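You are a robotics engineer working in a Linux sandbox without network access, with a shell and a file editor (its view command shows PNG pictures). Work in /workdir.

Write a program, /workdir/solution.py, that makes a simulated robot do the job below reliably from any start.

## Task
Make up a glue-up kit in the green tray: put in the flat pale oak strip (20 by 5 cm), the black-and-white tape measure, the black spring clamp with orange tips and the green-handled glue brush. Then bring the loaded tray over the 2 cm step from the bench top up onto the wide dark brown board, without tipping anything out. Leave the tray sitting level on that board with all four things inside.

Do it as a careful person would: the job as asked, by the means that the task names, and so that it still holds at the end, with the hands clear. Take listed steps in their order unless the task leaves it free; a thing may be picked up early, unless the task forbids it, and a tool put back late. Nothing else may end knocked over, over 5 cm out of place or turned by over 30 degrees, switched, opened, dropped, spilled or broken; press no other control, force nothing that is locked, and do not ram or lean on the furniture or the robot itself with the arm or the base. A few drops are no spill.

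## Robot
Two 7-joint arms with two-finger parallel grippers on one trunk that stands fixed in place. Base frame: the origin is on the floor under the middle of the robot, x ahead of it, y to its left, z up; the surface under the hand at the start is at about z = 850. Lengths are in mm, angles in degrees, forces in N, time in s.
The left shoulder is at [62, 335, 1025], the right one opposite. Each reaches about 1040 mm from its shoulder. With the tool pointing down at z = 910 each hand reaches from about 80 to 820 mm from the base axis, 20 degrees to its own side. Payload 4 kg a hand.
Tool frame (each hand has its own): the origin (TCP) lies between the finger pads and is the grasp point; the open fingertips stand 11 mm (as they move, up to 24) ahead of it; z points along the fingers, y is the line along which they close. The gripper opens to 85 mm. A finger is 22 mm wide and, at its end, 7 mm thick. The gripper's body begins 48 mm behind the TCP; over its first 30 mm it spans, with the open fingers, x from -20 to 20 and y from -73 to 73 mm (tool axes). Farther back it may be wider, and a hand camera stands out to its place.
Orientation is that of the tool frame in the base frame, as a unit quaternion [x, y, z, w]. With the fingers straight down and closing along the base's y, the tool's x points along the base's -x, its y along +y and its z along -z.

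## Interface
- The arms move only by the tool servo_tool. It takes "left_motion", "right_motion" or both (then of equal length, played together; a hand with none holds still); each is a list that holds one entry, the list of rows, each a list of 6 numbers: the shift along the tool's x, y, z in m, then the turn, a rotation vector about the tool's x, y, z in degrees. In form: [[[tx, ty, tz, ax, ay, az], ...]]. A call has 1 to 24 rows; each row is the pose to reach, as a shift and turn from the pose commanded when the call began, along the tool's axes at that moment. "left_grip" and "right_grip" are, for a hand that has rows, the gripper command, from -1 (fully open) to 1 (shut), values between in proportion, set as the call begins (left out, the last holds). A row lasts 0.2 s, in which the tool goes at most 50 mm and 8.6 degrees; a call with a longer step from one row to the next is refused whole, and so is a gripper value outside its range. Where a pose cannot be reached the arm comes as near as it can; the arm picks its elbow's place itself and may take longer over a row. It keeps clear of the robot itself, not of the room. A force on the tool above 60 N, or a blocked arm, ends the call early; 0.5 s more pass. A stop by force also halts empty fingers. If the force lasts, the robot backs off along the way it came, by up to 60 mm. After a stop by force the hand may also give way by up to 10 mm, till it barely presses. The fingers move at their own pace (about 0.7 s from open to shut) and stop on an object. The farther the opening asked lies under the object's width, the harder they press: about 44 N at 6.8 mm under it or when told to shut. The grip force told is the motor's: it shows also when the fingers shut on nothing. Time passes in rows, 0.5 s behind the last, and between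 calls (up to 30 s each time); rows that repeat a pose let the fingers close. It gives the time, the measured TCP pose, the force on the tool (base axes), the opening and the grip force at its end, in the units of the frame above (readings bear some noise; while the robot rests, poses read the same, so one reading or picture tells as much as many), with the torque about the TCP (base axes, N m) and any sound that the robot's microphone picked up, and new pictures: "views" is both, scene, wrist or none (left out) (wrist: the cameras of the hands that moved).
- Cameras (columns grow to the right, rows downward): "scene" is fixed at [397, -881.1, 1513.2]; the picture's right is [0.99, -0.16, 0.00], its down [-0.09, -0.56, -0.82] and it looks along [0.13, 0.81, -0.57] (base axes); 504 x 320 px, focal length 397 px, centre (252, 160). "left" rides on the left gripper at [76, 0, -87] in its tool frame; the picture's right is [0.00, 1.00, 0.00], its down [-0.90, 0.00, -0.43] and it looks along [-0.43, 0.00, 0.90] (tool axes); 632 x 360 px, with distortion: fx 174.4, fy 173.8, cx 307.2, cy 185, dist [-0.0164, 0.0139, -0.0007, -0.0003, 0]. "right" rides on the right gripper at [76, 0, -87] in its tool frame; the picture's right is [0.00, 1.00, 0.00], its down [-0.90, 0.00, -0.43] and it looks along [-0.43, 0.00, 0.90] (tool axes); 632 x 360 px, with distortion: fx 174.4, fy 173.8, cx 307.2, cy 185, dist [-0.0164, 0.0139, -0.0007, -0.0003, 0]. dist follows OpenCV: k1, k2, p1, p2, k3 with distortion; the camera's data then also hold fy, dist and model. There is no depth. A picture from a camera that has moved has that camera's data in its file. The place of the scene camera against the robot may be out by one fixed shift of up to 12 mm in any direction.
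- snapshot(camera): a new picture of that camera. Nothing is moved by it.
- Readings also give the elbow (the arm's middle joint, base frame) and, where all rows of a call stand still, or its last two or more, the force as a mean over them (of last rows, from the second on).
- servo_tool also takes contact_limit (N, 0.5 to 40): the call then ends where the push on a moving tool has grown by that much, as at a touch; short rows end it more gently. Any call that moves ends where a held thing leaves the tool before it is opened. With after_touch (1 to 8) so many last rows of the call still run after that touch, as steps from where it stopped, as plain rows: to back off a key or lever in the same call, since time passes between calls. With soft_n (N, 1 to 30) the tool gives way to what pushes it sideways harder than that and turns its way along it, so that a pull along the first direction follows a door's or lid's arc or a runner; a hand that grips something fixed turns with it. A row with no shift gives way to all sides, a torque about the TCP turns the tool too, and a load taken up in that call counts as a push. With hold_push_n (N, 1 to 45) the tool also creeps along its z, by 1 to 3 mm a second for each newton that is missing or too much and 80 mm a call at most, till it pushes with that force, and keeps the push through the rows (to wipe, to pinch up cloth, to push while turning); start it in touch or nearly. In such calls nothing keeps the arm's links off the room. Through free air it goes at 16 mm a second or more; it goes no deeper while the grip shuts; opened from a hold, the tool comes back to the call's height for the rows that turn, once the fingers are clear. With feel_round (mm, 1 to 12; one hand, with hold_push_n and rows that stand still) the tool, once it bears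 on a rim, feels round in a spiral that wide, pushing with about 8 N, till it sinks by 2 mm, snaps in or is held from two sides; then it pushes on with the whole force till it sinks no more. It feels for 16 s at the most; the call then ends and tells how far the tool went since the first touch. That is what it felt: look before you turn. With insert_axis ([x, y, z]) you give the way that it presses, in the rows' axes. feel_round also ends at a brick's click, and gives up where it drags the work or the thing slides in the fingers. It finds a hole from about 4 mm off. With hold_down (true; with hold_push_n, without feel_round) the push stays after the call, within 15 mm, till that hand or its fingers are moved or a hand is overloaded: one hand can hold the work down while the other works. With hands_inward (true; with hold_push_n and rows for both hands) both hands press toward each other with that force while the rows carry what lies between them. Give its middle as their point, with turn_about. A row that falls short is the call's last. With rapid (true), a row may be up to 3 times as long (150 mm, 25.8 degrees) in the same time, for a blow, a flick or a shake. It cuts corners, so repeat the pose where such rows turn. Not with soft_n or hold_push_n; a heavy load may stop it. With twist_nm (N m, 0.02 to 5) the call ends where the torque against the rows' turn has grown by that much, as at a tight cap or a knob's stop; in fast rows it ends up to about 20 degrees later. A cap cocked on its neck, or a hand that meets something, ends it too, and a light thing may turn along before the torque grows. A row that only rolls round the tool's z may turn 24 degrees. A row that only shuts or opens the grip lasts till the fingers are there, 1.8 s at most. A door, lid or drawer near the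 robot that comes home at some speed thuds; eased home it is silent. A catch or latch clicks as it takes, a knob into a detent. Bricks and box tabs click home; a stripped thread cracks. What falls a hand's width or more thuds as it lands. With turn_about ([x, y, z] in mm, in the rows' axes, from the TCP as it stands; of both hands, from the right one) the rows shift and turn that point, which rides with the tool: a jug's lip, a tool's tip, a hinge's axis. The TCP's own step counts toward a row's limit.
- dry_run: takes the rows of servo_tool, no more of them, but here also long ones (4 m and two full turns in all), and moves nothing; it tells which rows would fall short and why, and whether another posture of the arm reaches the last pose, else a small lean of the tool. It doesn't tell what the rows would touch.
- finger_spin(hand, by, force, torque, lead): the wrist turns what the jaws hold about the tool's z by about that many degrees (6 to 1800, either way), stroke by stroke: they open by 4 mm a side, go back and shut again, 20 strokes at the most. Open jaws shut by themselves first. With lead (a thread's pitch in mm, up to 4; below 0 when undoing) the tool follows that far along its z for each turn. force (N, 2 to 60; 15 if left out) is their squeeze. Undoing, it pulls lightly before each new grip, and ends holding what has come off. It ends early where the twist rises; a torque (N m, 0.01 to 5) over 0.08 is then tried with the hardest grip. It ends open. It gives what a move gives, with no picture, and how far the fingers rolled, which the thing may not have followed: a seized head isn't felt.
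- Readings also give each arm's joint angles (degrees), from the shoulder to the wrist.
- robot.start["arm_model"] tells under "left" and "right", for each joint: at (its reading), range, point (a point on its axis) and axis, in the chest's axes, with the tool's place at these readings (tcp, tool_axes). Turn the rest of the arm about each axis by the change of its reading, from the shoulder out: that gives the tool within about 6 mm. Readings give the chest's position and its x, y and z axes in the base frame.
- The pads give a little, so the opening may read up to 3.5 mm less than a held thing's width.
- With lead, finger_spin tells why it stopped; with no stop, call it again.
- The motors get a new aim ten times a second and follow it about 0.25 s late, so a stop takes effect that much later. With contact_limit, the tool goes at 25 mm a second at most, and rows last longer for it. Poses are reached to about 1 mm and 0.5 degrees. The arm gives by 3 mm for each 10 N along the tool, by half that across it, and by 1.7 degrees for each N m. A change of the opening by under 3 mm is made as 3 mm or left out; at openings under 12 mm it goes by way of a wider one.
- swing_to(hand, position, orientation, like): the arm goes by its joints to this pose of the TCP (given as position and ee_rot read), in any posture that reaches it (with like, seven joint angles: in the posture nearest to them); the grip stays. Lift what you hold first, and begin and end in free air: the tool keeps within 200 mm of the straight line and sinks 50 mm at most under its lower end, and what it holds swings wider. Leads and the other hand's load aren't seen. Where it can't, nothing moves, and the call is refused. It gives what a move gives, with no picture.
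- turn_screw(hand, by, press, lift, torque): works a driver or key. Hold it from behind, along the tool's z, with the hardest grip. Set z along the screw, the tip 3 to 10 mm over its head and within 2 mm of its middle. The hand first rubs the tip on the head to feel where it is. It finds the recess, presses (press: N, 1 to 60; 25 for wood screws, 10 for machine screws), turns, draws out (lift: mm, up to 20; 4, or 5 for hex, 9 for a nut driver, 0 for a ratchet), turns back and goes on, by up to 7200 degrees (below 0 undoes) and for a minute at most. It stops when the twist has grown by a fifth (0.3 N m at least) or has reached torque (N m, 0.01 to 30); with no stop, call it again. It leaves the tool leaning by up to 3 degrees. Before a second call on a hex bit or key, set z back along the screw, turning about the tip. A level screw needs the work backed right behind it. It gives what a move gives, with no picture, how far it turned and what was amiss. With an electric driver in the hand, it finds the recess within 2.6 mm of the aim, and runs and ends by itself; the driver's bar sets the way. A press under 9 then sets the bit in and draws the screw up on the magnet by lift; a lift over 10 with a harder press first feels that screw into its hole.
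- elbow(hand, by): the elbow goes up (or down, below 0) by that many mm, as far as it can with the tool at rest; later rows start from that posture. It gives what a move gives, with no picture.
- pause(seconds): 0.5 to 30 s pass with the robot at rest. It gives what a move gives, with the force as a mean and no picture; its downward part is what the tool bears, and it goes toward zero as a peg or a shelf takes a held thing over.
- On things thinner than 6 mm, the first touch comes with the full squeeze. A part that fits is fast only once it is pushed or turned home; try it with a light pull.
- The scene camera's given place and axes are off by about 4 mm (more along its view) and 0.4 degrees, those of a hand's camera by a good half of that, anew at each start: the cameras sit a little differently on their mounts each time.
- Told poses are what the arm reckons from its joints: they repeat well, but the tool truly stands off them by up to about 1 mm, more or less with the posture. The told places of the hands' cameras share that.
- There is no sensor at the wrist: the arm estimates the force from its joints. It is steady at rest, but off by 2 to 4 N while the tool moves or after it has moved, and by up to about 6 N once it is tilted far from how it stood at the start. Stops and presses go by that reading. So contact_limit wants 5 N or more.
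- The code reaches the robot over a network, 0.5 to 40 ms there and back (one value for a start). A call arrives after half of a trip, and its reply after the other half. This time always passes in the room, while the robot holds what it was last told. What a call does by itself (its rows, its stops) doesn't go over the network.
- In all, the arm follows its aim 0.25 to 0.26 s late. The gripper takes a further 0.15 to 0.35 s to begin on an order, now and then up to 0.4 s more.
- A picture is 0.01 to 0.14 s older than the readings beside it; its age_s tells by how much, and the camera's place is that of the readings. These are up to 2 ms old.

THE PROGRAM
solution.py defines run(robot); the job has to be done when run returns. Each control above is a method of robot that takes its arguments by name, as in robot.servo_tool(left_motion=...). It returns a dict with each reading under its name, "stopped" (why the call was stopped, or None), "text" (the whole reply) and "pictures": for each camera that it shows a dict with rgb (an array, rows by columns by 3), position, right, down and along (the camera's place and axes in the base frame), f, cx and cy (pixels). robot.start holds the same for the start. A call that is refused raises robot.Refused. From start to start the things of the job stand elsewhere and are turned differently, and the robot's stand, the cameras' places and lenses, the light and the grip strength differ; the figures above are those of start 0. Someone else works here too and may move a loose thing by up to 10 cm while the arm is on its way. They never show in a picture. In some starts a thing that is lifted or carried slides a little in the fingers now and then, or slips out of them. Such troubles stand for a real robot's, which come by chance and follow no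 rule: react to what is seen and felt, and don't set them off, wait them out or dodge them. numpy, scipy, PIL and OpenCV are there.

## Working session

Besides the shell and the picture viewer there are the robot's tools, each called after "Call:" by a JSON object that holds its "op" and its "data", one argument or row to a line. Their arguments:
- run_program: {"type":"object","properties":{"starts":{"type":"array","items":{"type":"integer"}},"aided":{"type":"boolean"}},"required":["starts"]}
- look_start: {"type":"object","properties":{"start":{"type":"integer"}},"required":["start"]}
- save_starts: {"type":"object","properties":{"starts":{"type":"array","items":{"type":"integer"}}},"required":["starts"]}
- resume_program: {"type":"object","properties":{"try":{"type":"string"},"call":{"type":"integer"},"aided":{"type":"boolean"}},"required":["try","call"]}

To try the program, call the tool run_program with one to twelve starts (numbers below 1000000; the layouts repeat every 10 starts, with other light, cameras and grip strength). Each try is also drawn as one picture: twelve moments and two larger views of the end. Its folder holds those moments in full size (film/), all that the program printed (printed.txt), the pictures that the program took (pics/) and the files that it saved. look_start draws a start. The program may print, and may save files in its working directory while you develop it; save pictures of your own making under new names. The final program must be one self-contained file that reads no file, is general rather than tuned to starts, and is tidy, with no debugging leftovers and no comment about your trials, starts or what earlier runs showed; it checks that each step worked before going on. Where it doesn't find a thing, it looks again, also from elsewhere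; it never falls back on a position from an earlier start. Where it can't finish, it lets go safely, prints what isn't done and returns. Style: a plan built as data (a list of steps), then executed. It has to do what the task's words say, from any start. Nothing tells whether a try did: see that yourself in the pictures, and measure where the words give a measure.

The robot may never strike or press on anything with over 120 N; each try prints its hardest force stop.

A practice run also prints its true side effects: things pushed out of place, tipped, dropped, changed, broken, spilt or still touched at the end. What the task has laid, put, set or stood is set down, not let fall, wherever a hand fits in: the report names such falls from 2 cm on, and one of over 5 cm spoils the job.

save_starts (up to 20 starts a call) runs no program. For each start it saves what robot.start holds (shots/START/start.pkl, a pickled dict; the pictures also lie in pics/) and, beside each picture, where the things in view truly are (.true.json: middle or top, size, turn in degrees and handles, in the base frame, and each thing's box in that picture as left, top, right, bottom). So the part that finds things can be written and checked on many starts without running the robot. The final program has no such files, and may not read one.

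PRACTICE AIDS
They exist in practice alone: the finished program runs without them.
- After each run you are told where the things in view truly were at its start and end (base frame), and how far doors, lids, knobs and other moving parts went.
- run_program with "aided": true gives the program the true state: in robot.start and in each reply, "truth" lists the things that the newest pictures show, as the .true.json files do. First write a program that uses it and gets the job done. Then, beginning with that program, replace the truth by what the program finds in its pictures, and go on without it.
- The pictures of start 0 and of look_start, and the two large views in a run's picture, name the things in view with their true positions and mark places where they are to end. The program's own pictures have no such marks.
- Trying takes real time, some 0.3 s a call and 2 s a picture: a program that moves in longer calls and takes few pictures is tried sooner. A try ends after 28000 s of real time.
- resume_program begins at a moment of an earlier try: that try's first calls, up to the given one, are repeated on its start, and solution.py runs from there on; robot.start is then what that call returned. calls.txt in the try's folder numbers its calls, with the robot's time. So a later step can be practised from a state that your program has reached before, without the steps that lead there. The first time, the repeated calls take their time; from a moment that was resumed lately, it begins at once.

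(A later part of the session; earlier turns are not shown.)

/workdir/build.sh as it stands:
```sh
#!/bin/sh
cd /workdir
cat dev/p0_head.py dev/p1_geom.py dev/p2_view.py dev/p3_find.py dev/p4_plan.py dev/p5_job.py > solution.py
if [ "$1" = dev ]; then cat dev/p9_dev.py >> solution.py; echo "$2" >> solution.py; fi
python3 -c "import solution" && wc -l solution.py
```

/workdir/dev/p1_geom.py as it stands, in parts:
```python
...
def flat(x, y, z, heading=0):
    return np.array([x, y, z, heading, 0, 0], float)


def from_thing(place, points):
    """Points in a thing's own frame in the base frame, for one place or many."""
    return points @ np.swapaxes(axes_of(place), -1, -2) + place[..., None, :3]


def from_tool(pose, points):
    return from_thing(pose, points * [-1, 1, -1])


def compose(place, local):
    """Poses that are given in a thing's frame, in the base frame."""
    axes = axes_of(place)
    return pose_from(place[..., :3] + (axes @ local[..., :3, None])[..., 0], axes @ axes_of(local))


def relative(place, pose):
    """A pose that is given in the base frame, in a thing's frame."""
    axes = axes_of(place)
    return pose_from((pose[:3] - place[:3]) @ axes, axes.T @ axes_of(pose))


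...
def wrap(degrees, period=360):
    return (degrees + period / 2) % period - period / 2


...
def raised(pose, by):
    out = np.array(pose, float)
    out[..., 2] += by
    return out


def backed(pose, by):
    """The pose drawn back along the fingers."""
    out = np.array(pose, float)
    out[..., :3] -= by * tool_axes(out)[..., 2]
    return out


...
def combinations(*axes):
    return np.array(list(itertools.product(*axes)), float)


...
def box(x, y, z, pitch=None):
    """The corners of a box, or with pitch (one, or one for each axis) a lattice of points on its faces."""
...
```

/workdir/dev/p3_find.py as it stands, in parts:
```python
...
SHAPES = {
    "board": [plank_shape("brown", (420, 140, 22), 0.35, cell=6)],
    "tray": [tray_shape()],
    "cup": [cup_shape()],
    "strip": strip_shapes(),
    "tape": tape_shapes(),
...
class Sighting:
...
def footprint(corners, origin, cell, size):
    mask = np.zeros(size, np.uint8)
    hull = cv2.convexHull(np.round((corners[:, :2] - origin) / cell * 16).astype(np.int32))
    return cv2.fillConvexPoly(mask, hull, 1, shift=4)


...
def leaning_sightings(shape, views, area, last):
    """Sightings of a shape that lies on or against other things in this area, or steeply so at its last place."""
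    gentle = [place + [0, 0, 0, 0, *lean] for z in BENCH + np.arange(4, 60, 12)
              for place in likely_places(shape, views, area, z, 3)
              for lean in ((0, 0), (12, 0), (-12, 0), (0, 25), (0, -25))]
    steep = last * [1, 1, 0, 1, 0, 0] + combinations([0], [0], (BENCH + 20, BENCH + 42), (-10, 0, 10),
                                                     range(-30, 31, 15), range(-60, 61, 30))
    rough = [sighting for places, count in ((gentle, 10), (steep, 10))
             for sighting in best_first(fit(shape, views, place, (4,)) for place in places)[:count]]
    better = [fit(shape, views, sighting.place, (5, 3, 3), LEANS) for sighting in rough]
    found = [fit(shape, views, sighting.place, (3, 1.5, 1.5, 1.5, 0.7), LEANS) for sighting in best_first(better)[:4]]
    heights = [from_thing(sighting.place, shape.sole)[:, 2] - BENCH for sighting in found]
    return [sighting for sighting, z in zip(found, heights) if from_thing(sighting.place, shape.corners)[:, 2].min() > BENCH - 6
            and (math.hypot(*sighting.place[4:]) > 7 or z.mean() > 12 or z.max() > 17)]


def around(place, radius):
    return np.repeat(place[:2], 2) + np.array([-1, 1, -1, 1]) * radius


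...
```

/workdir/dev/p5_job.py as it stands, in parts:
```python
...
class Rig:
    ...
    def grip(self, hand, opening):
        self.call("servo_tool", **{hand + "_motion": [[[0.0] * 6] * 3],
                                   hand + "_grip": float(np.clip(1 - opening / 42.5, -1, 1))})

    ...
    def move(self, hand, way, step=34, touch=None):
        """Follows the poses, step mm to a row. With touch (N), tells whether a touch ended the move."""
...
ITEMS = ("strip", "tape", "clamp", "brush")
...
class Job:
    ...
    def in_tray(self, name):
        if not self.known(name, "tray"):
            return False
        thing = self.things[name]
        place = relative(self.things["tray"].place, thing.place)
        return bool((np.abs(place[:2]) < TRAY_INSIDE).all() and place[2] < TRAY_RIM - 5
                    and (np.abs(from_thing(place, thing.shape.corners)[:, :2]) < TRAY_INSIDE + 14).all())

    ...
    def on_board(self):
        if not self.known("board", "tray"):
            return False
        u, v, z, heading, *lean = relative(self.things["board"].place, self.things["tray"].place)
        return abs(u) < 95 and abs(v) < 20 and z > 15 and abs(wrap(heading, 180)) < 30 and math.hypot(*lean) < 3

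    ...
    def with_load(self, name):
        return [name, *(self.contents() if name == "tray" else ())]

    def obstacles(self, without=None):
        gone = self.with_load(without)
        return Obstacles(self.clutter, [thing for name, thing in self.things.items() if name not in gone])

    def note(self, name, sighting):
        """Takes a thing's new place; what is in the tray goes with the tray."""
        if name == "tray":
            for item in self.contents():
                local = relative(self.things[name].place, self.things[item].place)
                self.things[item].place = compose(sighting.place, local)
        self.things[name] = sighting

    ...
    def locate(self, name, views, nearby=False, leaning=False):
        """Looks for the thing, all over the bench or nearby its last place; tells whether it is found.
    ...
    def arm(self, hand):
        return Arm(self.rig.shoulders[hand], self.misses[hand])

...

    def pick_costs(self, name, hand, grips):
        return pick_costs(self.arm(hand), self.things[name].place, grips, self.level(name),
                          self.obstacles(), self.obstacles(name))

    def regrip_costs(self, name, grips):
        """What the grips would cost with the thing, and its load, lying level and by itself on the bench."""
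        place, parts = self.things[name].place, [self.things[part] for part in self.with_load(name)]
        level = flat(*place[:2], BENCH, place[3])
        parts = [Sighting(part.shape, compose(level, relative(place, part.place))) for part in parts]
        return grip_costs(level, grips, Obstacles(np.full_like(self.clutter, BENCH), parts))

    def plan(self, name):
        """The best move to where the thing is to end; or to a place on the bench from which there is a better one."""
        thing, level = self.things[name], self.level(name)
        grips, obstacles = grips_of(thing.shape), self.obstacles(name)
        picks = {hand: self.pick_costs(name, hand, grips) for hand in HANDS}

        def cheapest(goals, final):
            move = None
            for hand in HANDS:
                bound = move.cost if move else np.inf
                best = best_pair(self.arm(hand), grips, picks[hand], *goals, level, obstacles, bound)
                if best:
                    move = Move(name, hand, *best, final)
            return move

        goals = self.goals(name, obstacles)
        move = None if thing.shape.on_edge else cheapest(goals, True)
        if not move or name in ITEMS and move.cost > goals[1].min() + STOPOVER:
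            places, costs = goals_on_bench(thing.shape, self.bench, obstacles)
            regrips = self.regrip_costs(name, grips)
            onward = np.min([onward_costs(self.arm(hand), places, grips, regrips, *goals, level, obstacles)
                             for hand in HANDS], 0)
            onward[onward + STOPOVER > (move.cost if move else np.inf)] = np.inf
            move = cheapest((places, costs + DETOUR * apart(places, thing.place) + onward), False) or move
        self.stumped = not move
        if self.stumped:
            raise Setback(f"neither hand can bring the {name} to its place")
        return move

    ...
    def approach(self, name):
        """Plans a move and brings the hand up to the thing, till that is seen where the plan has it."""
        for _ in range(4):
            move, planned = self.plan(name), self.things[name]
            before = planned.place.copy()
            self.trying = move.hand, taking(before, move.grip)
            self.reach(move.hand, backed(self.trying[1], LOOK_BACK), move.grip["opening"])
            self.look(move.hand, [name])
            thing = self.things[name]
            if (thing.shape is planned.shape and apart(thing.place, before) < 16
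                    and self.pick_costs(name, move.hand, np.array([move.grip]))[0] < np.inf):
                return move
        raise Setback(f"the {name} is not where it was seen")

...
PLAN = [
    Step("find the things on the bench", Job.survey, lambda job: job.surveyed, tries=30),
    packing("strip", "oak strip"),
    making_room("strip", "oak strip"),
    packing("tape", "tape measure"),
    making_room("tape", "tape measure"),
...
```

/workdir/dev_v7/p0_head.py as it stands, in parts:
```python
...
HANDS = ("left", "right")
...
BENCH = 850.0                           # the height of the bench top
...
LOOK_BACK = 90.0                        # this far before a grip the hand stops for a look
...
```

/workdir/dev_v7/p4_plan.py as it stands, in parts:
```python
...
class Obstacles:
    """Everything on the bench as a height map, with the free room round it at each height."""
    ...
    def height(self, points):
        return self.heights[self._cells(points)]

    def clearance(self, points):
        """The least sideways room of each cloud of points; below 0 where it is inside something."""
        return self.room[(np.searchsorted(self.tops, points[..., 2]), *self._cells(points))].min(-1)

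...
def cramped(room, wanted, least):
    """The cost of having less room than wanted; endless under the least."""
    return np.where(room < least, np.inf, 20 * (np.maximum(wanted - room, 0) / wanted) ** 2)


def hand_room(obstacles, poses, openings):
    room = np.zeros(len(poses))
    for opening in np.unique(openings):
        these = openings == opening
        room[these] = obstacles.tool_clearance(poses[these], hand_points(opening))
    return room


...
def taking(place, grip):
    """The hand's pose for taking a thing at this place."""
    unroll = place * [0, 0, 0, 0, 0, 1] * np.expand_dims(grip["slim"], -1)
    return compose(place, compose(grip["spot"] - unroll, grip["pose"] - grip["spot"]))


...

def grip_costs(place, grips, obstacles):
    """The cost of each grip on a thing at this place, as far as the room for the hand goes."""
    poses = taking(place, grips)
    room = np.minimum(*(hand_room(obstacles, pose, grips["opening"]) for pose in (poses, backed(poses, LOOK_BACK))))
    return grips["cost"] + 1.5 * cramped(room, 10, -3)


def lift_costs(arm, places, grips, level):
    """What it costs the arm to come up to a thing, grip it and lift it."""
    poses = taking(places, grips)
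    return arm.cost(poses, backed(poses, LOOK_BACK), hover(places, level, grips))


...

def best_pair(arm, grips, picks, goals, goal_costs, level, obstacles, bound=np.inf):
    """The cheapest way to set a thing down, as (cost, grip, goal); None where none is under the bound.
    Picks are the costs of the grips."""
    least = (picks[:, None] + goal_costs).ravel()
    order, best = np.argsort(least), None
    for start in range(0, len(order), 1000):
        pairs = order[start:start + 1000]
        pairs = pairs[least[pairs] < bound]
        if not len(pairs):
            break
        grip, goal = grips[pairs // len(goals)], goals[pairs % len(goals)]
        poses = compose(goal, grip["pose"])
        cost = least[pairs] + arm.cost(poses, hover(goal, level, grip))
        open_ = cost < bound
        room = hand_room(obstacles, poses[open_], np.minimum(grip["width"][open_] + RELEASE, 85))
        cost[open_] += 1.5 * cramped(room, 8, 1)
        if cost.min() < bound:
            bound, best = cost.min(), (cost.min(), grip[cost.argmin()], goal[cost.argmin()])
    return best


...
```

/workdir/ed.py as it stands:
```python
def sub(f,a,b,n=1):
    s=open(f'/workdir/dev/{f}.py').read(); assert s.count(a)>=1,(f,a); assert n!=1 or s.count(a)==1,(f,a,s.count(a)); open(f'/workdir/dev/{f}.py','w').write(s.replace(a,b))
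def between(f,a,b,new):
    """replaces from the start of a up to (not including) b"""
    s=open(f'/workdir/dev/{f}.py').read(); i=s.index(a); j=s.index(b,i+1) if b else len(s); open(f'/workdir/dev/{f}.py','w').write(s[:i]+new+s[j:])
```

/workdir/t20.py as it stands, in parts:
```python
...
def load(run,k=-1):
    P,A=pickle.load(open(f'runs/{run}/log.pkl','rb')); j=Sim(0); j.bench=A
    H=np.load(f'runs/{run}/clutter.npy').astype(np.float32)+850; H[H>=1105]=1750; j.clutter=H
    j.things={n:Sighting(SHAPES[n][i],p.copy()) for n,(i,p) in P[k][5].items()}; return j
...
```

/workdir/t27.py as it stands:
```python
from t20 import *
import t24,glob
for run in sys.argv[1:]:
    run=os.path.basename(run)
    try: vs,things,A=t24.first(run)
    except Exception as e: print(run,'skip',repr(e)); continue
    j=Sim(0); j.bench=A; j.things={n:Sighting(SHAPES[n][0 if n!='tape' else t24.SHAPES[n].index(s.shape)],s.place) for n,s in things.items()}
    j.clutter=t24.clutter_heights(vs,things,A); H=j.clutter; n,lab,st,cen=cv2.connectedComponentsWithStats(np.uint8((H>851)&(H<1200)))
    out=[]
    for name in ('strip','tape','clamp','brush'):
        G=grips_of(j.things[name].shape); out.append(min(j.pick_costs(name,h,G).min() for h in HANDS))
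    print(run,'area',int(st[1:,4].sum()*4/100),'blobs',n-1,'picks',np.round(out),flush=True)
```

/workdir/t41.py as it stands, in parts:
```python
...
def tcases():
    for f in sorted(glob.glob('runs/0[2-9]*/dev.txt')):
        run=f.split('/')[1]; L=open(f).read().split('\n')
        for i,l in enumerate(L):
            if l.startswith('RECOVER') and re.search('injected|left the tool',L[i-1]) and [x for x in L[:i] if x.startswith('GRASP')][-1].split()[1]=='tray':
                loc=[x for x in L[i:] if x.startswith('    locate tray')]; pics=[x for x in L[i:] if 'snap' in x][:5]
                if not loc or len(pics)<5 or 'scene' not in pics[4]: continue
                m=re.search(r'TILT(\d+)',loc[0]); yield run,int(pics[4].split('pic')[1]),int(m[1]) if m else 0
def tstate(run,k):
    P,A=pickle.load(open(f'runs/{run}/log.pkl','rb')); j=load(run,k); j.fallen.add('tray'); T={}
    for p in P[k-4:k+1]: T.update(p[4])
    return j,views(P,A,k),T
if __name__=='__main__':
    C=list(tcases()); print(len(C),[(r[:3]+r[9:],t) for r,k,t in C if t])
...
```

```bash
cd /workdir && python3 - <<'EOF'
from ed import *
between('p3_find','''    heights = [from_thing(sighting.place, shape.sole)''','''def around(''','''    return [sighting for sighting in found if propped_up(sighting)]


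def propped_up(sighting):
    """Whether a thing leans or is raised by more than a fit may be off, and does not reach into the bench."""
    place, shape = sighting.place, sighting.shape
    rise = from_thing(place, shape.sole)[:, 2] - BENCH
    return ((math.hypot(*place[4:]) > 7 or place[2] > BENCH + 12 or rise.max() > 17)
            and from_thing(place, shape.corners)[:, 2].min() > BENCH - 6)


''')
between('p4_plan','def grip_costs(','def lift_costs(','''def grip_room(place, grips, obstacles):
    """The room for the hand at each grip on a thing at this place, and on its way in."""
    poses = taking(place, grips)
    return np.minimum(*(hand_room(obstacles, pose, grips["opening"]) for pose in (poses, backed(poses, LOOK_BACK))))


def grip_costs(grips, room):
    return grips["cost"] + 1.5 * cramped(room, 10, -3)


''')
between('p4_plan','def pick_costs(','def best_pair(','''def jaw_room(place, grips, others):
    """For each grip, how far the other things keep from the space between the jaws."""
    jaws = combinations((-11, 0, 11), np.linspace(-0.5, 0.5, 31), [6]) * np.ones((len(grips), 1, 1))
    jaws[..., 1] *= grips["opening"][:, None]
    return others.clearance(from_tool(taking(place, grips), jaws))


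''')
between('p5_job','    def pick_costs(','    def plan(','''    def own_room(self, name, grips):
        """The room for each grip with the thing, and its load, lying level and by itself on the bench."""
        place, parts = self.things[name].place, [self.things[part] for part in self.with_load(name)]
        level = flat(*place[:2], BENCH, place[3])
        parts = [Sighting(part.shape, compose(level, relative(place, part.place))) for part in parts]
        return grip_room(level, grips, Obstacles(np.full_like(self.clutter, BENCH), parts))

    def pick_costs(self, name, grips):
        """For each hand, the whole cost of taking the thing up with each grip."""
        place, others = self.things[name].place, self.obstacles(name)
        if name == "tray":      # the height map overstates a load that leans
            room = np.minimum(self.own_room(name, grips), grip_room(place, grips, others))
        else:
            room = grip_room(place, grips, self.obstacles())
        costs = grip_costs(grips, room) + cramped(jaw_room(place, grips, others), 1, 0)
        return {hand: costs + lift_costs(self.arm(hand), place, grips, self.level(name)) for hand in HANDS}

''')
sub('p5_job','picks = {hand: self.pick_costs(name, hand, grips) for hand in HANDS}','picks = self.pick_costs(name, grips)')
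sub('p5_job','regrips = self.regrip_costs(name, grips)','regrips = grip_costs(grips, self.own_room(name, grips))')
sub('p5_job','self.pick_costs(name, move.hand, np.array([move.grip]))[0] < np.inf','self.pick_costs(name, np.array([move.grip]))[move.hand][0] < np.inf')
import re
for f in('t20.py','t27.py','t28.py','t32.py'):
    s=open(f).read(); open(f,'w').write(re.sub(r'pick_costs\(([\w.]+),h,G\)',r'pick_costs(\1,G)[h]',s))
EOF
./build.sh; cat > t42.py <<'EOF'
from t41 import *
def survey(j,vs):
    sought=[n for n in SHAPES if n!='cup']
    missing=[n for n in sought if not j.locate(n,vs,leaning=n in j.fallen)]
    return [n for n in missing if not j.locate(n,vs,leaning=True)]
C=[c for c in tcases() if c[2] or c[0]>'05']
for run,k,t in C[int(sys.argv[1])::2]:
    j,vs,T=tstate(run,k); t0=time.time(); miss=survey(j,vs); tr=j.things['tray']; E=[]
    for n in ITEMS:
        s=j.things[n]; c=from_thing(s.place,np.array([[0,y,s.shape.height/2] for y in((21.5,-21.5) if n=='clamp' else (0,))]))
        if NAMES[n] in T: E.append(f"{np.linalg.norm(c-T[NAMES[n]]['centre'],axis=1).min():.0f}{'' if j.in_tray(n) else 'OUT'}")
    try: m=j.plan('tray'); pl=f"{m.hand[0]} c{m.cost:.0f} {m.grip['spot'][:3].round()} tilt {m.grip['pose'][4]:.0f} {'' if m.final else 'RELAY'}"
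    except Setback as e: pl='NO PLAN'
    print(run[:3],run[9:],'tilt',t,tr.place[[2,4,5]].round(),f'q{tr.quality:.2f}',miss,'errs',*E,pl,f'{time.time()-t0:.0f}s',flush=True)
EOF
(python3 t42.py 0 > /tmp/a0.txt 2>&1 & python3 t42.py 1 > /tmp/a1.txt 2>&1; wait) ; cat /tmp/a0.txt /tmp/a1.txt | sort
```

```text
1635 solution.py
029 235 tilt 6 [867.  -5.   5.] q0.69 [] errs 5 3 3 3OUT r c20 [-10. -78.  14.] tilt -15  17s
050 400 tilt 10 [866.  -2.  -4.] q0.61 [] errs 18 3 5 3 r c17 [ 0. 78. 14.] tilt -25  18s
050 401 tilt 0 [873.   1.   0.] q0.63 [] errs 1 1 1 1 r c43 [ 10. -78.  14.] tilt -35  13s
050 401 tilt 6 [866.  -5.  -0.] q0.70 [] errs 3 5 3 3 r c44 [ 10. -78.  14.] tilt -35  13s
050 402 tilt 6 [866.  -4.  -3.] q0.71 [] errs 4 6 4 2 r c147 [-10. -78.  25.] tilt -45  13s
050 402 tilt 7 [867.  -6.  -1.] q0.70 [] errs 2 1 3 1 r c152 [  0. -78.  25.] tilt -45  12s
050 403 tilt 9 [870.  -4.   7.] q0.69 [] errs 8 4 4 2 r c52 [  0. -78.  20.] tilt -45  11s
050 404 tilt 0 [850.   0.   0.] q0.63 [] errs 3 3 4 3 r c22 [-10. -78.  14.] tilt -25  11s
050 405 tilt 0 [850.   0.   0.] q0.64 [] errs 5 4 4 4 r c29 [10. 78. 20.] tilt -15  11s
050 405 tilt 11 [870.  -1. -10.] q0.70 [] errs 5 6 3 3 r c56 [32. 78. 20.] tilt -25  11s
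050 406 tilt 0 [872.   0.   0.] q0.63 [] errs 2 3 5 3 r c27 [ 10. -78.  14.] tilt -35  11s
050 407 tilt 7 [870.   5.   6.] q0.63 [] errs 2 2 2 3 r c44 [-21. -78.  14.] tilt -25  11s
050 408 tilt 0 [850.   0.   0.] q0.59 [] errs 4 4 4 2 r c41 [10. 78. 14.] tilt -35  11s
050 408 tilt 0 [850.   0.   0.] q0.64 [] errs 7 6 3 2 r c44 [10. 78. 20.] tilt -35  11s
050 409 tilt 8 [872.  -6.   4.] q0.69 [] errs 2 5 2 2 r c12 [  0. -78.  14.] tilt -15  12s
```

```bash
cd /workdir && cat > t43.py <<'EOF'
# tray landings: resting pose by statics, contents slid downhill; is there a plan?
from t41 import *
from scipy.optimize import linprog
UV=combinations(np.linspace(-119,119,40),np.linspace(-79,79,28),[0])
def rest(j,x,y,h,com=(0,0)):
    O=Obstacles(np.full_like(j.clutter,850),[j.things['board']]); H=O.height(from_thing(flat(x,y,0,h),UV))
    z,a,b=linprog([1,*com],A_ub=-np.c_[np.ones(len(UV)),UV[:,:2]],b_ub=-H,bounds=(None,None)).x
    return np.array([x,y,z,h,np.degrees(np.arctan(a)),np.degrees(np.arctan(b))])
def slide(j,rng):
    tr=j.things['tray'].place; d=-tr[4:]; 
    if np.hypot(*d)<3: return
    L={n:relative(tr,j.things[n].place) for n in ITEMS}; far=rng.uniform(0,40)*np.hypot(*d)/9
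    def mask(n,p): return np.max([footprint(from_thing(p,s),np.array([-130,-90]),1,(180,260)) for s in j.things[n].shape.solids],0)
    wall=1-footprint(box((-117,117),(-77,77),[0]),np.array([-130,-90]),1,(180,260))
    for k in range(int(far/2)):
        for n in('tape','clamp','strip'):
            for ax in(0,1):
                st=np.zeros(6); st[ax]=2*d[ax]/np.hypot(*d); O=np.max([wall]+[mask(o,L[o]) for o in('tape','clamp','strip') if o!=n],0)
                if (mask(n,L[n]+st)&O).sum()<=(mask(n,L[n])&O).sum():
                    L[n]=L[n]+st
                    if n=='strip': L['brush']=L['brush']+st
    for n in ITEMS: j.things[n].place=compose(tr,L[n])
def before_tray(run):
    L=open(f'runs/{run}/dev.txt').read().split('\n'); i=next(i for i,l in enumerate(L) if l.startswith('GRASP tray'))
    return load(run,int([x for x in L[:i] if 'snap' in x][-1].split('pic')[1]))
if __name__=='__main__':
    rng=np.random.default_rng(int(sys.argv[1])); N=F=0; out=[]
    for run in [f'050_start40{k}' for k in range(10)]+[f'045_start29{k}' for k in range(9) if k!=7]:
        j0=before_tray(run); m=j0.plan('tray'); a=j0.things['tray'].place.copy(); row=[]
        for t in range(int(sys.argv[2])):
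            for _ in range(50):
                f=rng.uniform(.2,1); p=a+f*np.r_[(m.goal-a)[:3],wrap(m.goal[3]-a[3]),0,0]+flat(*rng.normal(size=2)*12,0,rng.normal()*4); r=rest(j0,p[0],p[1],p[3],rng.normal(size=2)*10)
                if r[2]>853 and not (np.hypot(*r[4:])<1 and f>.9) and Obstacles(j0.clutter,[j0.things['cup']]).clearance(from_thing(raised(r,1),UV))>0: break
            else: continue
            j=copy.copy(j0); j.things={n:Sighting(s.shape,s.place.copy()) for n,s in j0.things.items()}; j.note('tray',Sighting(SHAPES['tray'][0],r)); slide(j,rng)
            if j.on_board(): continue
            N+=1
            try: q=j.plan('tray'); row.append(f"{q.grip['spot'][2]:.0f}{'' if q.final else 'R'}")
            except Setback: F+=1; row.append('NONE'); out.append((run,{n:(SHAPES[n].index(s.shape),s.place) for n,s in j.things.items()}))
        print(run[-3:],*row,end=' | ',flush=True)
    print('\n',F,'of',N); pickle.dump(out,open(f'/tmp/none{sys.argv[1]}.pkl','wb'))
EOF
(timeout 560 python3 t43.py 1 8 > /tmp/a0.txt 2>&1 & timeout 560 python3 t43.py 2 8 > /tmp/a1.txt 2>&1; wait) ; cat /tmp/a0.txt /tmp/a1.txt
```

```text
400 20 20 20 14 14 14 14 20 | 401 14 14 14 14 14 14 14 14 | 402 14R 25 25 25 14R 25 25 25 | 403 14 20 20 14 20 14 14 20 | 404 14 14 14 14 14 14 14 | 405 20 20 20 20 14 20 20 20 | 406 14 14 14 14 14 20 | 407 14 14 14 20 14 14 20 14 | 408 20 20 14 14 20 20 20 14 | 409 14 14 14 14 14 14 14 14 | 290 14 14 14 14 14 14 14 14 | 291 14 14 14 14 14 14 14 14 | 292 14 20 20 14 14R 14R 14 20 | 293 20 14 14 14 14 14 14 14 | 294 14 14 14 14 14 14 | 295 14 14 14 14 14 14 14 14 | 296 14 14 20 14 14 20 20 20 | 298 20 20 20 14 20 20 20 20 | 
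 0 of 139
400 20 14 20 20 20 20 14 14 | 401 14 14 14 20 14 14 14 14 | 402 25 25 25 25 14R 25 14R 25 | 403 20 20 14 20 14 14 14 14 | 404 14 14 14 14 14 14 | 405 20 20 20 20 20 14 20 20 | 406 14 14 14 14 14 14 14 14 | 407 14 20 14 20 20 20 20 14 | 408 20 20 20 14 14 20 20 14 | 409 14 14 14 14 14 20 14 14 | 290 14 14 14 14 14 14 14 14 | 291 14 14 14 14 20 14 14 14 | 292 14R 20 20 14 14 20 14 20 | 293 14 20 14 14 14 14 20 20 | 294 14 14 14 14 | 295 14 14 14 14 14 14 14 14 | 296 20 20 14 14 14 14 14 | 298 20 20 20 20 20 20 20 14 | 
 0 of 137
```

```bash
cd /workdir && (python3 t32.py 0 > /tmp/c0.txt 2>&1 & python3 t32.py 1 > /tmp/c1.txt 2>&1; wait) ; diff <(cat /tmp/b0.txt /tmp/b1.txt | sort | sed 's/ [0-9]*s pick/ pick/') <(cat /tmp/c0.txt /tmp/c1.txt | sort| sed 's/ [0-9]*s pick/ pick/') | grep '^[<>]' | head -20; ./build.sh dev "INJECT.update(tray=[(1,.45,.75),(1,.2,.8)])"
```

```text
1722 solution.py
```

Call:
{"op": "run_program", "data": {
  "starts": [400,403,405,407,410,412,413,415,417,418],
  "aided": true
}}

```text
start 400: the program ran to its end; ended at 416 s after 206 calls; force stops 0; side effects: none; picture: runs/051_start400/film.png
truly, at the start (base frame, mm): oak offcut middle [599.0, 201.0, 859.0], turned 5.0 degrees; green order tray middle [390.0, -154.0, 875.0], turned -1.0 degrees; glue brush middle [444.0, 323.0, 856.0], turned -166.0 degrees; spring clamp middle [299.0, 115.0, 862.0], turned -103.0 degrees; tape measure middle [735.0, -44.0, 883.0], turned 168.0 degrees; short walnut board middle [850.0, -275.0, 861.0], turned -160.0 degrees; pencil middle [430.0, 16.0, 928.0], turned -120.0 degrees; pencil middle [458.0, 16.0, 928.0], turned -60.0 degrees; pencil middle [416.0, 39.0, 928.0], turned 180.0 degrees; pencil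 middle [472.0, 39.0, 928.0], turned 0.0 degrees; pencil middle [430.0, 62.0, 928.0], turned 120.0 degrees; pencil middle [458.0, 62.0, 928.0], turned 60.0 degrees; pencil cup middle [444.0, 39.0, 893.0], turned 0.0 degrees; g clamp middle [620.0, 100.0, 863.0], turned 25.0 degrees
truly, at the end (base frame, mm): oak offcut middle [876.0, -304.0, 885.0], turned 17.0 degrees; green order tray middle [854.0, -277.0, 897.0], turned 21.0 degrees; glue brush middle [877.0, -294.0, 900.0], turned 18.0 degrees; spring clamp middle [844.0, -267.0, 888.0], turned -161.0 degrees; tape measure middle [935.0, -209.0, 909.0], turned 110.0 degrees; short walnut board middle [850.0, -275.0, 861.0], turned -160.0 degrees
Setback while trying to bring the tray up onto the board: injected drop
Setback while trying to bring the tray up onto the board: injected drop
Done: the tray stands on the board with all four things in it.

start 403: the program ran to its end; ended at 477 s after 232 calls; force stops 0; side effects: none; picture: runs/051_start403/film.png
truly, at the start (base frame, mm): oak offcut middle [541.0, 443.0, 859.0], turned 102.0 degrees; green order tray middle [527.0, -178.0, 875.0], turned -73.0 degrees; glue brush middle [417.0, 400.0, 856.0], turned 66.0 degrees; spring clamp middle [337.0, 86.0, 862.0], turned 138.0 degrees; tape measure middle [758.0, 30.0, 883.0], turned 88.0 degrees; short walnut board middle [921.0, -41.0, 861.0], turned -101.0 degrees; pencil middle [460.0, 84.0, 928.0], turned -120.0 degrees; pencil middle [488.0, 84.0, 928.0], turned -60.0 degrees; pencil middle [446.0, 107.0, 928.0], turned 180.0 degrees; pencil middle [502.0, 107.0, 928.0], turned 0.0 degrees; pencil middle [460.0, 130.0, 928.0], turned 120.0 degrees; pencil middle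 [488.0, 130.0, 928.0], turned 60.0 degrees; pencil cup middle [474.0, 107.0, 893.0], turned 0.0 degrees; g clamp middle [650.0, 168.0, 863.0], turned 25.0 degrees
truly, at the end (base frame, mm): oak offcut middle [934.0, -58.0, 885.0], turned 51.0 degrees; green order tray middle [913.0, -37.0, 897.0], turned -125.0 degrees; glue brush middle [920.0, -46.0, 900.0], turned -129.0 degrees; spring clamp middle [907.0, -19.0, 888.0], turned -128.0 degrees; tape measure middle [825.0, -93.0, 909.0], turned -31.0 degrees; short walnut board middle [921.0, -41.0, 861.0], turned -101.0 degrees
Setback while trying to bring the tray up onto the board: injected drop
Setback while trying to bring the tray up onto the board: injected drop
Setback while trying to bring the tray up onto the board: stopped in row 5 (right hand): the held thing left the tool; the commanded pose is now the measured one
Done: the tray stands on the board with all four things in it.

start 405: the program ran to its end; ended at 405 s after 209 calls; force stops 0; side effects: none; picture: runs/051_start405/film.png
truly, at the start (base frame, mm): oak offcut middle [575.0, 372.0, 859.0], turned 90.0 degrees; green order tray middle [381.0, -197.0, 875.0], turned 106.0 degrees; glue brush middle [374.0, 329.0, 856.0], turned -152.0 degrees; spring clamp middle [312.0, 153.0, 862.0], turned 55.0 degrees; tape measure middle [588.0, -70.0, 883.0], turned -127.0 degrees; short walnut board middle [843.0, -208.0, 861.0], turned -105.0 degrees; pencil middle [496.0, 90.0, 928.0], turned 180.0 degrees; pencil middle [510.0, 67.0, 928.0], turned -120.0 degrees; pencil middle [510.0, 113.0, 928.0], turned 120.0 degrees; pencil middle [538.0, 67.0, 928.0], turned -60.0 degrees; pencil middle [538.0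, 113.0, 928.0], turned 60.0 degrees; pencil middle [552.0, 90.0, 928.0], turned 0.0 degrees; pencil cup middle [524.0, 90.0, 893.0], turned 0.0 degrees
truly, at the end (base frame, mm): oak offcut middle [892.0, -208.0, 885.0], turned 74.0 degrees; green order tray middle [853.0, -197.0, 897.0], turned 74.0 degrees; glue brush middle [890.0, -197.0, 900.0], turned 79.0 degrees; spring clamp middle [794.0, -218.0, 888.0], turned 72.0 degrees; tape measure middle [849.0, -110.0, 909.0], turned 161.0 degrees; short walnut board middle [843.0, -208.0, 861.0], turned -105.0 degrees
Setback while trying to bring the tray up onto the board: injected drop
Setback while trying to bring the tray up onto the board: injected drop
Done: the tray stands on the board with all four things in it.

start 407: the program ran to its end; ended at 412 s after 204 calls; force stops 0; side effects: none; picture: runs/051_start407/film.png
truly, at the start (base frame, mm): oak offcut middle [630.0, 316.0, 859.0], turned 102.0 degrees; green order tray middle [450.0, -274.0, 875.0], turned 97.0 degrees; glue brush middle [417.0, 321.0, 856.0], turned 148.0 degrees; spring clamp middle [379.0, 107.0, 862.0], turned 33.0 degrees; tape measure middle [654.0, -110.0, 883.0], turned -7.0 degrees; short walnut board middle [888.0, -234.0, 861.0], turned 112.0 degrees; pencil middle [510.0, 73.0, 928.0], turned 120.0 degrees; pencil middle [496.0, 50.0, 928.0], turned 180.0 degrees; pencil middle [538.0, 73.0, 928.0], turned 60.0 degrees; pencil middle [510.0, 27.0, 928.0], turned -120.0 degrees; pencil middle [552.0, 50.0, 928.0], turned 0.0 degrees; pencil middle [538.0, 27.0, 928.0], turned -60.0 degrees; pencil cup middle [524.0, 50.0, 893.0], turned 0.0 degrees; g clamp middle [700.0, 111.0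, 863.0], turned 25.0 degrees
truly, at the end (base frame, mm): oak offcut middle [911.0, -215.0, 885.0], turned 132.0 degrees; green order tray middle [890.0, -233.0, 897.0], turned 128.0 degrees; glue brush middle [894.0, -217.0, 900.0], turned -49.0 degrees; spring clamp middle [853.0, -290.0, 888.0], turned 135.0 degrees; tape measure middle [810.0, -196.0, 909.0], turned 38.0 degrees; short walnut board middle [888.0, -234.0, 861.0], turned 112.0 degrees
Setback while trying to bring the tray up onto the board: injected drop
Setback while trying to bring the tray up onto the board: injected drop
Done: the tray stands on the board with all four things in it.

start 410: the program ran to its end; ended at 367 s after 178 calls; force stops 0; side effects: none; picture: runs/051_start410/film.png
truly, at the start (base frame, mm): oak offcut middle [599.0, 201.0, 859.0], turned 5.0 degrees; green order tray middle [390.0, -154.0, 875.0], turned -1.0 degrees; glue brush middle [444.0, 323.0, 856.0], turned -166.0 degrees; spring clamp middle [299.0, 115.0, 862.0], turned -103.0 degrees; tape measure middle [735.0, -44.0, 883.0], turned 168.0 degrees; short walnut board middle [850.0, -275.0, 861.0], turned -160.0 degrees; pencil middle [430.0, 16.0, 928.0], turned -120.0 degrees; pencil middle [458.0, 16.0, 928.0], turned -60.0 degrees; pencil middle [416.0, 39.0, 928.0], turned 180.0 degrees; pencil middle [472.0, 39.0, 928.0], turned 0.0 degrees; pencil middle [430.0, 62.0, 928.0], turned 120.0 degrees; pencil middle [458.0, 62.0, 928.0], turned 60.0 degrees; pencil cup middle [444.0, 39.0, 893.0], turned 0.0 degrees
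truly, at the end (base frame, mm): oak offcut middle [820.0, -226.0, 885.0], turned 20.0 degrees; green order tray middle [838.0, -274.0, 897.0], turned 20.0 degrees; glue brush middle [823.0, -221.0, 900.0], turned -163.0 degrees; spring clamp middle [819.0, -310.0, 888.0], turned -169.0 degrees; tape measure middle [930.0, -251.0, 909.0], turned 111.0 degrees; short walnut board middle [850.0, -275.0, 861.0], turned -160.0 degrees
Setback while trying to bring the tray up onto the board: injected drop
Done: the tray stands on the board with all four things in it.

start 412: the program ran to its end; ended at 340 s after 172 calls; force stops 0; side effects: none; picture: runs/051_start412/film.png
truly, at the start (base frame, mm): oak offcut middle [630.0, 96.0, 859.0], turned 5.0 degrees; green order tray middle [616.0, -343.0, 875.0], turned 149.0 degrees; glue brush middle [406.0, 217.0, 856.0], turned 132.0 degrees; spring clamp middle [360.0, -12.0, 862.0], turned -100.0 degrees; tape measure middle [682.0, -138.0, 883.0], turned -158.0 degrees; short walnut board middle [950.0, -155.0, 861.0], turned 89.0 degrees; pencil middle [460.0, -89.0, 928.0], turned -120.0 degrees; pencil middle [460.0, -43.0, 928.0], turned 120.0 degrees; pencil middle [488.0, -89.0, 928.0], turned -60.0 degrees; pencil middle [488.0, -43.0, 928.0], turned 60.0 degrees; pencil middle [446.0, -66.0, 928.0], turned 180.0 degrees; pencil middle [502.0, -66.0, 928.0], turned 0.0 degrees; pencil cup middle [474.0, -66.0, 893.0], turned 0.0 degrees; g clamp middle [650.0, -5.0, 863.0], turned 25.0 degrees
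truly, at the end (base frame, mm): oak offcut middle [897.0, -136.0, 885.0], turned 67.0 degrees; green order tray middle [943.0, -158.0, 897.0], turned -114.0 degrees; glue brush middle [903.0, -142.0, 900.0], turned 67.0 degrees; spring clamp middle [977.0, -198.0, 888.0], turned -117.0 degrees; tape measure middle [996.0, -98.0, 909.0], turned 154.0 degrees; short walnut board middle [950.0, -155.0, 861.0], turned 89.0 degrees
Setback while trying to bring the tray up onto the board: injected drop
Done: the tray stands on the board with all four things in it.

start 413: the program ran to its end; ended at 364 s after 180 calls; force stops 0; side effects: none; picture: runs/051_start413/film.png
truly, at the start (base frame, mm): oak offcut middle [541.0, 443.0, 859.0], turned 102.0 degrees; green order tray middle [527.0, -178.0, 875.0], turned -73.0 degrees; glue brush middle [417.0, 400.0, 856.0], turned 66.0 degrees; spring clamp middle [337.0, 86.0, 862.0], turned 138.0 degrees; tape measure middle [758.0, 30.0, 883.0], turned 88.0 degrees; short walnut board middle [921.0, -41.0, 861.0], turned -101.0 degrees; pencil middle [460.0, 84.0, 928.0], turned -120.0 degrees; pencil middle [446.0, 107.0, 928.0], turned 180.0 degrees; pencil middle [488.0, 84.0, 928.0], turned -60.0 degrees; pencil middle [460.0, 130.0, 928.0], turned 120.0 degrees; pencil middle [488.0, 130.0, 928.0], turned 60.0 degrees; pencil middle [502.0, 107.0, 928.0], turned 0.0 degrees; pencil cup middle [474.0, 107.0, 893.0], turned 0.0 degrees
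truly, at the end (base frame, mm): oak offcut middle [963.0, -54.0, 885.0], turned -108.0 degrees; green order tray middle [913.0, -41.0, 897.0], turned 72.0 degrees; glue brush middle [956.0, -57.0, 900.0], turned 72.0 degrees; spring clamp middle [856.0, -54.0, 888.0], turned 72.0 degrees; tape measure middle [929.0, 50.0, 909.0], turned 161.0 degrees; short walnut board middle [921.0, -41.0, 861.0], turned -101.0 degrees
Setback while trying to bring the tray up onto the board: injected drop
Done: the tray stands on the board with all four things in it.

start 415: the program ran to its end; ended at 382 s after 202 calls; force stops 0; side effects: none; picture: runs/051_start415/film.png
truly, at the start (base frame, mm): oak offcut middle [575.0, 372.0, 859.0], turned 90.0 degrees; green order tray middle [381.0, -197.0, 875.0], turned 106.0 degrees; glue brush middle [374.0, 329.0, 856.0], turned -152.0 degrees; spring clamp middle [312.0, 153.0, 862.0], turned 55.0 degrees; tape measure middle [588.0, -70.0, 883.0], turned -127.0 degrees; short walnut board middle [843.0, -208.0, 861.0], turned -105.0 degrees; pencil middle [510.0, 113.0, 928.0], turned 120.0 degrees; pencil middle [496.0, 90.0, 928.0], turned 180.0 degrees; pencil middle [538.0, 113.0, 928.0], turned 60.0 degrees; pencil middle [510.0, 67.0, 928.0], turned -120.0 degrees; pencil middle [552.0, 90.0, 928.0], turned 0.0 degrees; pencil middle [538.0, 67.0, 928.0], turned -60.0 degrees; pencil cup middle [524.0, 90.0, 893.0], turned 0.0 degrees; g clamp middle [700.0, 150.0, 863.0], turned 25.0 degrees
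truly, at the end (base frame, mm): oak offcut middle [884.0, -225.0, 885.0], turned -106.0 degrees; green order tray middle [844.0, -210.0, 897.0], turned -106.0 degrees; glue brush middle [879.0, -220.0, 900.0], turned 75.0 degrees; spring clamp middle [845.0, -178.0, 888.0], turned -110.0 degrees; tape measure middle [796.0, -283.0, 909.0], turned -13.0 degrees; short walnut board middle [843.0, -208.0, 861.0], turned -105.0 degrees
Setback while trying to bring the tray up onto the board: injected drop
Setback while trying to bring the tray up onto the board: injected drop
Done: the tray stands on the board with all four things in it.

start 417: the program ran to its end; ended at 388 s after 205 calls; force stops 0; side effects: none; picture: runs/051_start417/film.png
truly, at the start (base frame, mm): oak offcut middle [630.0, 316.0, 859.0], turned 102.0 degrees; green order tray middle [450.0, -274.0, 875.0], turned 97.0 degrees; glue brush middle [417.0, 321.0, 856.0], turned 148.0 degrees; spring clamp middle [379.0, 107.0, 862.0], turned 33.0 degrees; tape measure middle [654.0, -110.0, 883.0], turned -7.0 degrees; short walnut board middle [888.0, -234.0, 861.0], turned 112.0 degrees; pencil middle [510.0, 73.0, 928.0], turned 120.0 degrees; pencil middle [496.0, 50.0, 928.0], turned 180.0 degrees; pencil middle [538.0, 73.0, 928.0], turned 60.0 degrees; pencil middle [510.0, 27.0, 928.0], turned -120.0 degrees; pencil middle [552.0, 50.0, 928.0], turned 0.0 degrees; pencil middle [538.0, 27.0, 928.0], turned -60.0 degrees; pencil cup middle [524.0, 50.0, 893.0], turned 0.0 degrees; g clamp middle [700.0, 111.0, 863.0], turned 25.0 degrees
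truly, at the end (base frame, mm): oak offcut middle [926.0, -212.0, 885.0], turned -60.0 degrees; green order tray middle [889.0, -240.0, 897.0], turned -60.0 degrees; glue brush middle [922.0, -221.0, 900.0], turned -62.0 degrees; spring clamp middle [859.0, -215.0, 888.0], turned -62.0 degrees; tape measure middle [898.0, -315.0, 909.0], turned -149.0 degrees; short walnut board middle [888.0, -234.0, 861.0], turned 112.0 degrees
Setback while trying to bring the tray up onto the board: injected drop
Setback while trying to bring the tray up onto the board: injected drop
Done: the tray stands on the board with all four things in it.

start 418: the program ran to its end; ended at 604 s after 296 calls; force stops 0; side effects: none; picture: runs/051_start418/film.png
truly, at the start (base frame, mm): oak offcut middle [630.0, 192.0, 859.0], turned 5.0 degrees; green order tray middle [372.0, -146.0, 875.0], turned 92.0 degrees; glue brush middle [494.0, 267.0, 856.0], turned 5.0 degrees; spring clamp middle [347.0, 159.0, 862.0], turned 129.0 degrees; tape measure middle [605.0, -66.0, 883.0], turned 56.0 degrees; short walnut board middle [870.0, -109.0, 861.0], turned 88.0 degrees; pencil middle [460.0, 53.0, 928.0], turned 120.0 degrees; pencil middle [488.0, 53.0, 928.0], turned 60.0 degrees; pencil middle [446.0, 30.0, 928.0], turned 180.0 degrees; pencil middle [502.0, 30.0, 928.0], turned 0.0 degrees; pencil middle [460.0, 7.0, 928.0], turned -120.0 degrees; pencil middle [488.0, 7.0, 928.0], turned -60.0 degrees; pencil cup middle [474.0, 30.0, 893.0], turned 0.0 degrees; g clamp middle [650.0, 91.0, 863.0], turned 25.0 degrees
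truly, at the end (base frame, mm): oak offcut middle [926.0, -116.0, 885.0], turned 81.0 degrees; green order tray middle [875.0, -106.0, 897.0], turned 81.0 degrees; glue brush middle [921.0, -116.0, 902.0], turned 82.0 degrees; spring clamp middle [817.0, -133.0, 888.0], turned 84.0 degrees; tape measure middle [867.0, -23.0, 892.0], turned 72.0 degrees; short walnut board middle [870.0, -109.0, 861.0], turned 88.0 degrees
Setback while trying to put the tape measure in the tray: stopped in row 8 (right hand): the held thing left the tool; the commanded pose is now the measured one
Setback while trying to put the glue brush in the tray: the brush is not between the fingers as planned
Setback while trying to put the glue brush in the tray: stopped in row 6 (left hand): the held thing left the tool; the commanded pose is now the measured one
Setback while trying to bring the tray up onto the board: injected drop
Setback while trying to bring the tray up onto the board: injected drop
Done: the tray stands on the board with all four things in it.
```

```bash
cd /workdir && cp -r dev dev_v8 && for d in runs/051*; do echo -n "${d#*start}: "; grep -A32 "INJECT tray" $d/dev.txt | grep "locate tray" | sed -E 's/.* at [-0-9]+,[-0-9]+,([0-9]+),.* q([0-9.]+).* err [^ ]+ ?(TILT[0-9]+)?.*/\1 \2 \3/' | tr '\n' '|'; grep -c "MISSED" $d/dev.txt; done; grep -h "GRASP tray" runs/051*/dev.txt | awk '{print $5,$NF}' | tr '\n' ';'; ./build.sh; awk 'length>120' solution.py | wc -l
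```

```text
400: 872 0.64 TILT6|872 0.54 TILT6|877 0.62 TILT10|877 0.57 TILT10|0
403: 865 0.64 TILT11|865 0.62 TILT11|867 0.62 TILT12|867 0.53 TILT12|1
405: 850 0.64 |850 0.56 |870 0.67 TILT10|870 0.51 TILT10|1
407: 866 0.64 TILT9|868 0.64 TILT10|868 0.65 TILT10|2
410: 866 0.66 TILT10|866 0.60 TILT10|2
412: 872 0.64 |872 0.60 |1
413: 850 0.58 |850 0.53 |0
415: 850 0.68 |850 0.74 |872 0.74 TILT9|872 0.71 TILT9|1
417: 865 0.65 TILT6|865 0.68 TILT6|871 0.63 TILT8|871 0.65 TILT8|0
418: 850 0.68 |850 0.72 |850 0.66 |850 0.69 |0
-4.2,78,40,180,-15 852,-275,872,20;-4.2,78,40,180,-15 852,-275,872,20;-6.9,78,47,180,-25 851,-274,872,20;-12,78,39,180,-45 912,-38,872,71;-22,78,45,180,-45 922,-40,872,71;-22,78,45,180,-45 922,-40,872,71;-9.4,78,51,180,-35 912,-39,872,55;-4.2,78,40,180,-15 844,-205,872,75;-4.2,78,40,180,-15 845,-205,872,75;-4.2,78,40,180,-15 845,-205,872,75;9.4,78,40,0.0,-35 889,-235,872,120;6.9,78,52,0.0,-25 889,-235,872,128;6.9,78,52,0.0,-25 888,-235,872,128;-15,-78,40,180,-15 794,-297,872,20;-6.9,-78,41,180,-25 835,-281,872,20;12,-78,50,0.0,-45 942,-155,872,-115;12,-78,50,0.0,-45 941,-155,872,-115;12,-78,39,0.0,-45 911,-37,872,-109;12,-78,39,0.0,-45 911,-38,872,-109;4.2,-78,40,0.0,-15 844,-207,872,-105;4.2,-78,40,0.0,-15 844,-207,872,-105;4.2,-78,40,0.0,-15 844,-207,872,-105;-9.4,-78,40,180,-35 888,-232,872,-60;-6.9,-78,41,180,-25 888,-232,872,-52;-9.4,-78,46,180,-35 888,-232,872,-60;-6.9,78,41,180,-25 871,-108,872,72;-9.4,78,40,180,-35 871,-108,872,80;1.1,78,46,180,-35 871,-107,872,80;1635 solution.py
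0
```

```bash
cd /workdir && grep -h "MISSED" runs/051*/dev.txt | cut -c5-110; ./build.sh dev "INJECT.update(strip=(.6,.5,1),tape=(.6,.5,1),clamp=(.6,.5,1),brush=(.6,.5,1),tray=(.6,.3,1))"
```

```text
locate tape MISSED 0 at 828,-89,875,-29,0.0,0.2 q0.40 s3.4 moved 0 err -0.1,5.1,-0.6,2.1
locate tape MISSED 0 at 585,-68,850,52 q0.43 s1.9 moved 0 err -0.3,-3.5,0.0,-0.6
locate tape MISSED 0 at 708,-190,867,-159,-9.4,-1.1 q0.45 s2.0 moved 0 err 22,-2.8,13,-4.1 TILT9
locate tape MISSED 0 at 809,-192,907,-143,4.1,0.8 q0.35 s2.8 moved 0 err 1.6,3.3,31,-1.4
locate strip MISSED 0 at 638,-166,861,19,-0.8,-8.9 q0.57 s1.9 moved 0 err -0.1,-2.4,7.1,-0.2 TILT10
locate strip MISSED 0 at 638,-166,861,19,-0.8,-8.9 q0.57 s1.9 moved 0 err -0.1,-2.4,7.1,-0.2 TILT10
locate tape MISSED 0 at 681,-136,850,18 q0.45 s1.9 moved 0 err -0.2,-2.2,0.0,-3.6
locate tape MISSED 0 at 798,-282,875,158,-0.2,0.2 q0.39 s3.1 moved 0 err 1.7,1.1,-0.8,-9.1
1722 solution.py
```

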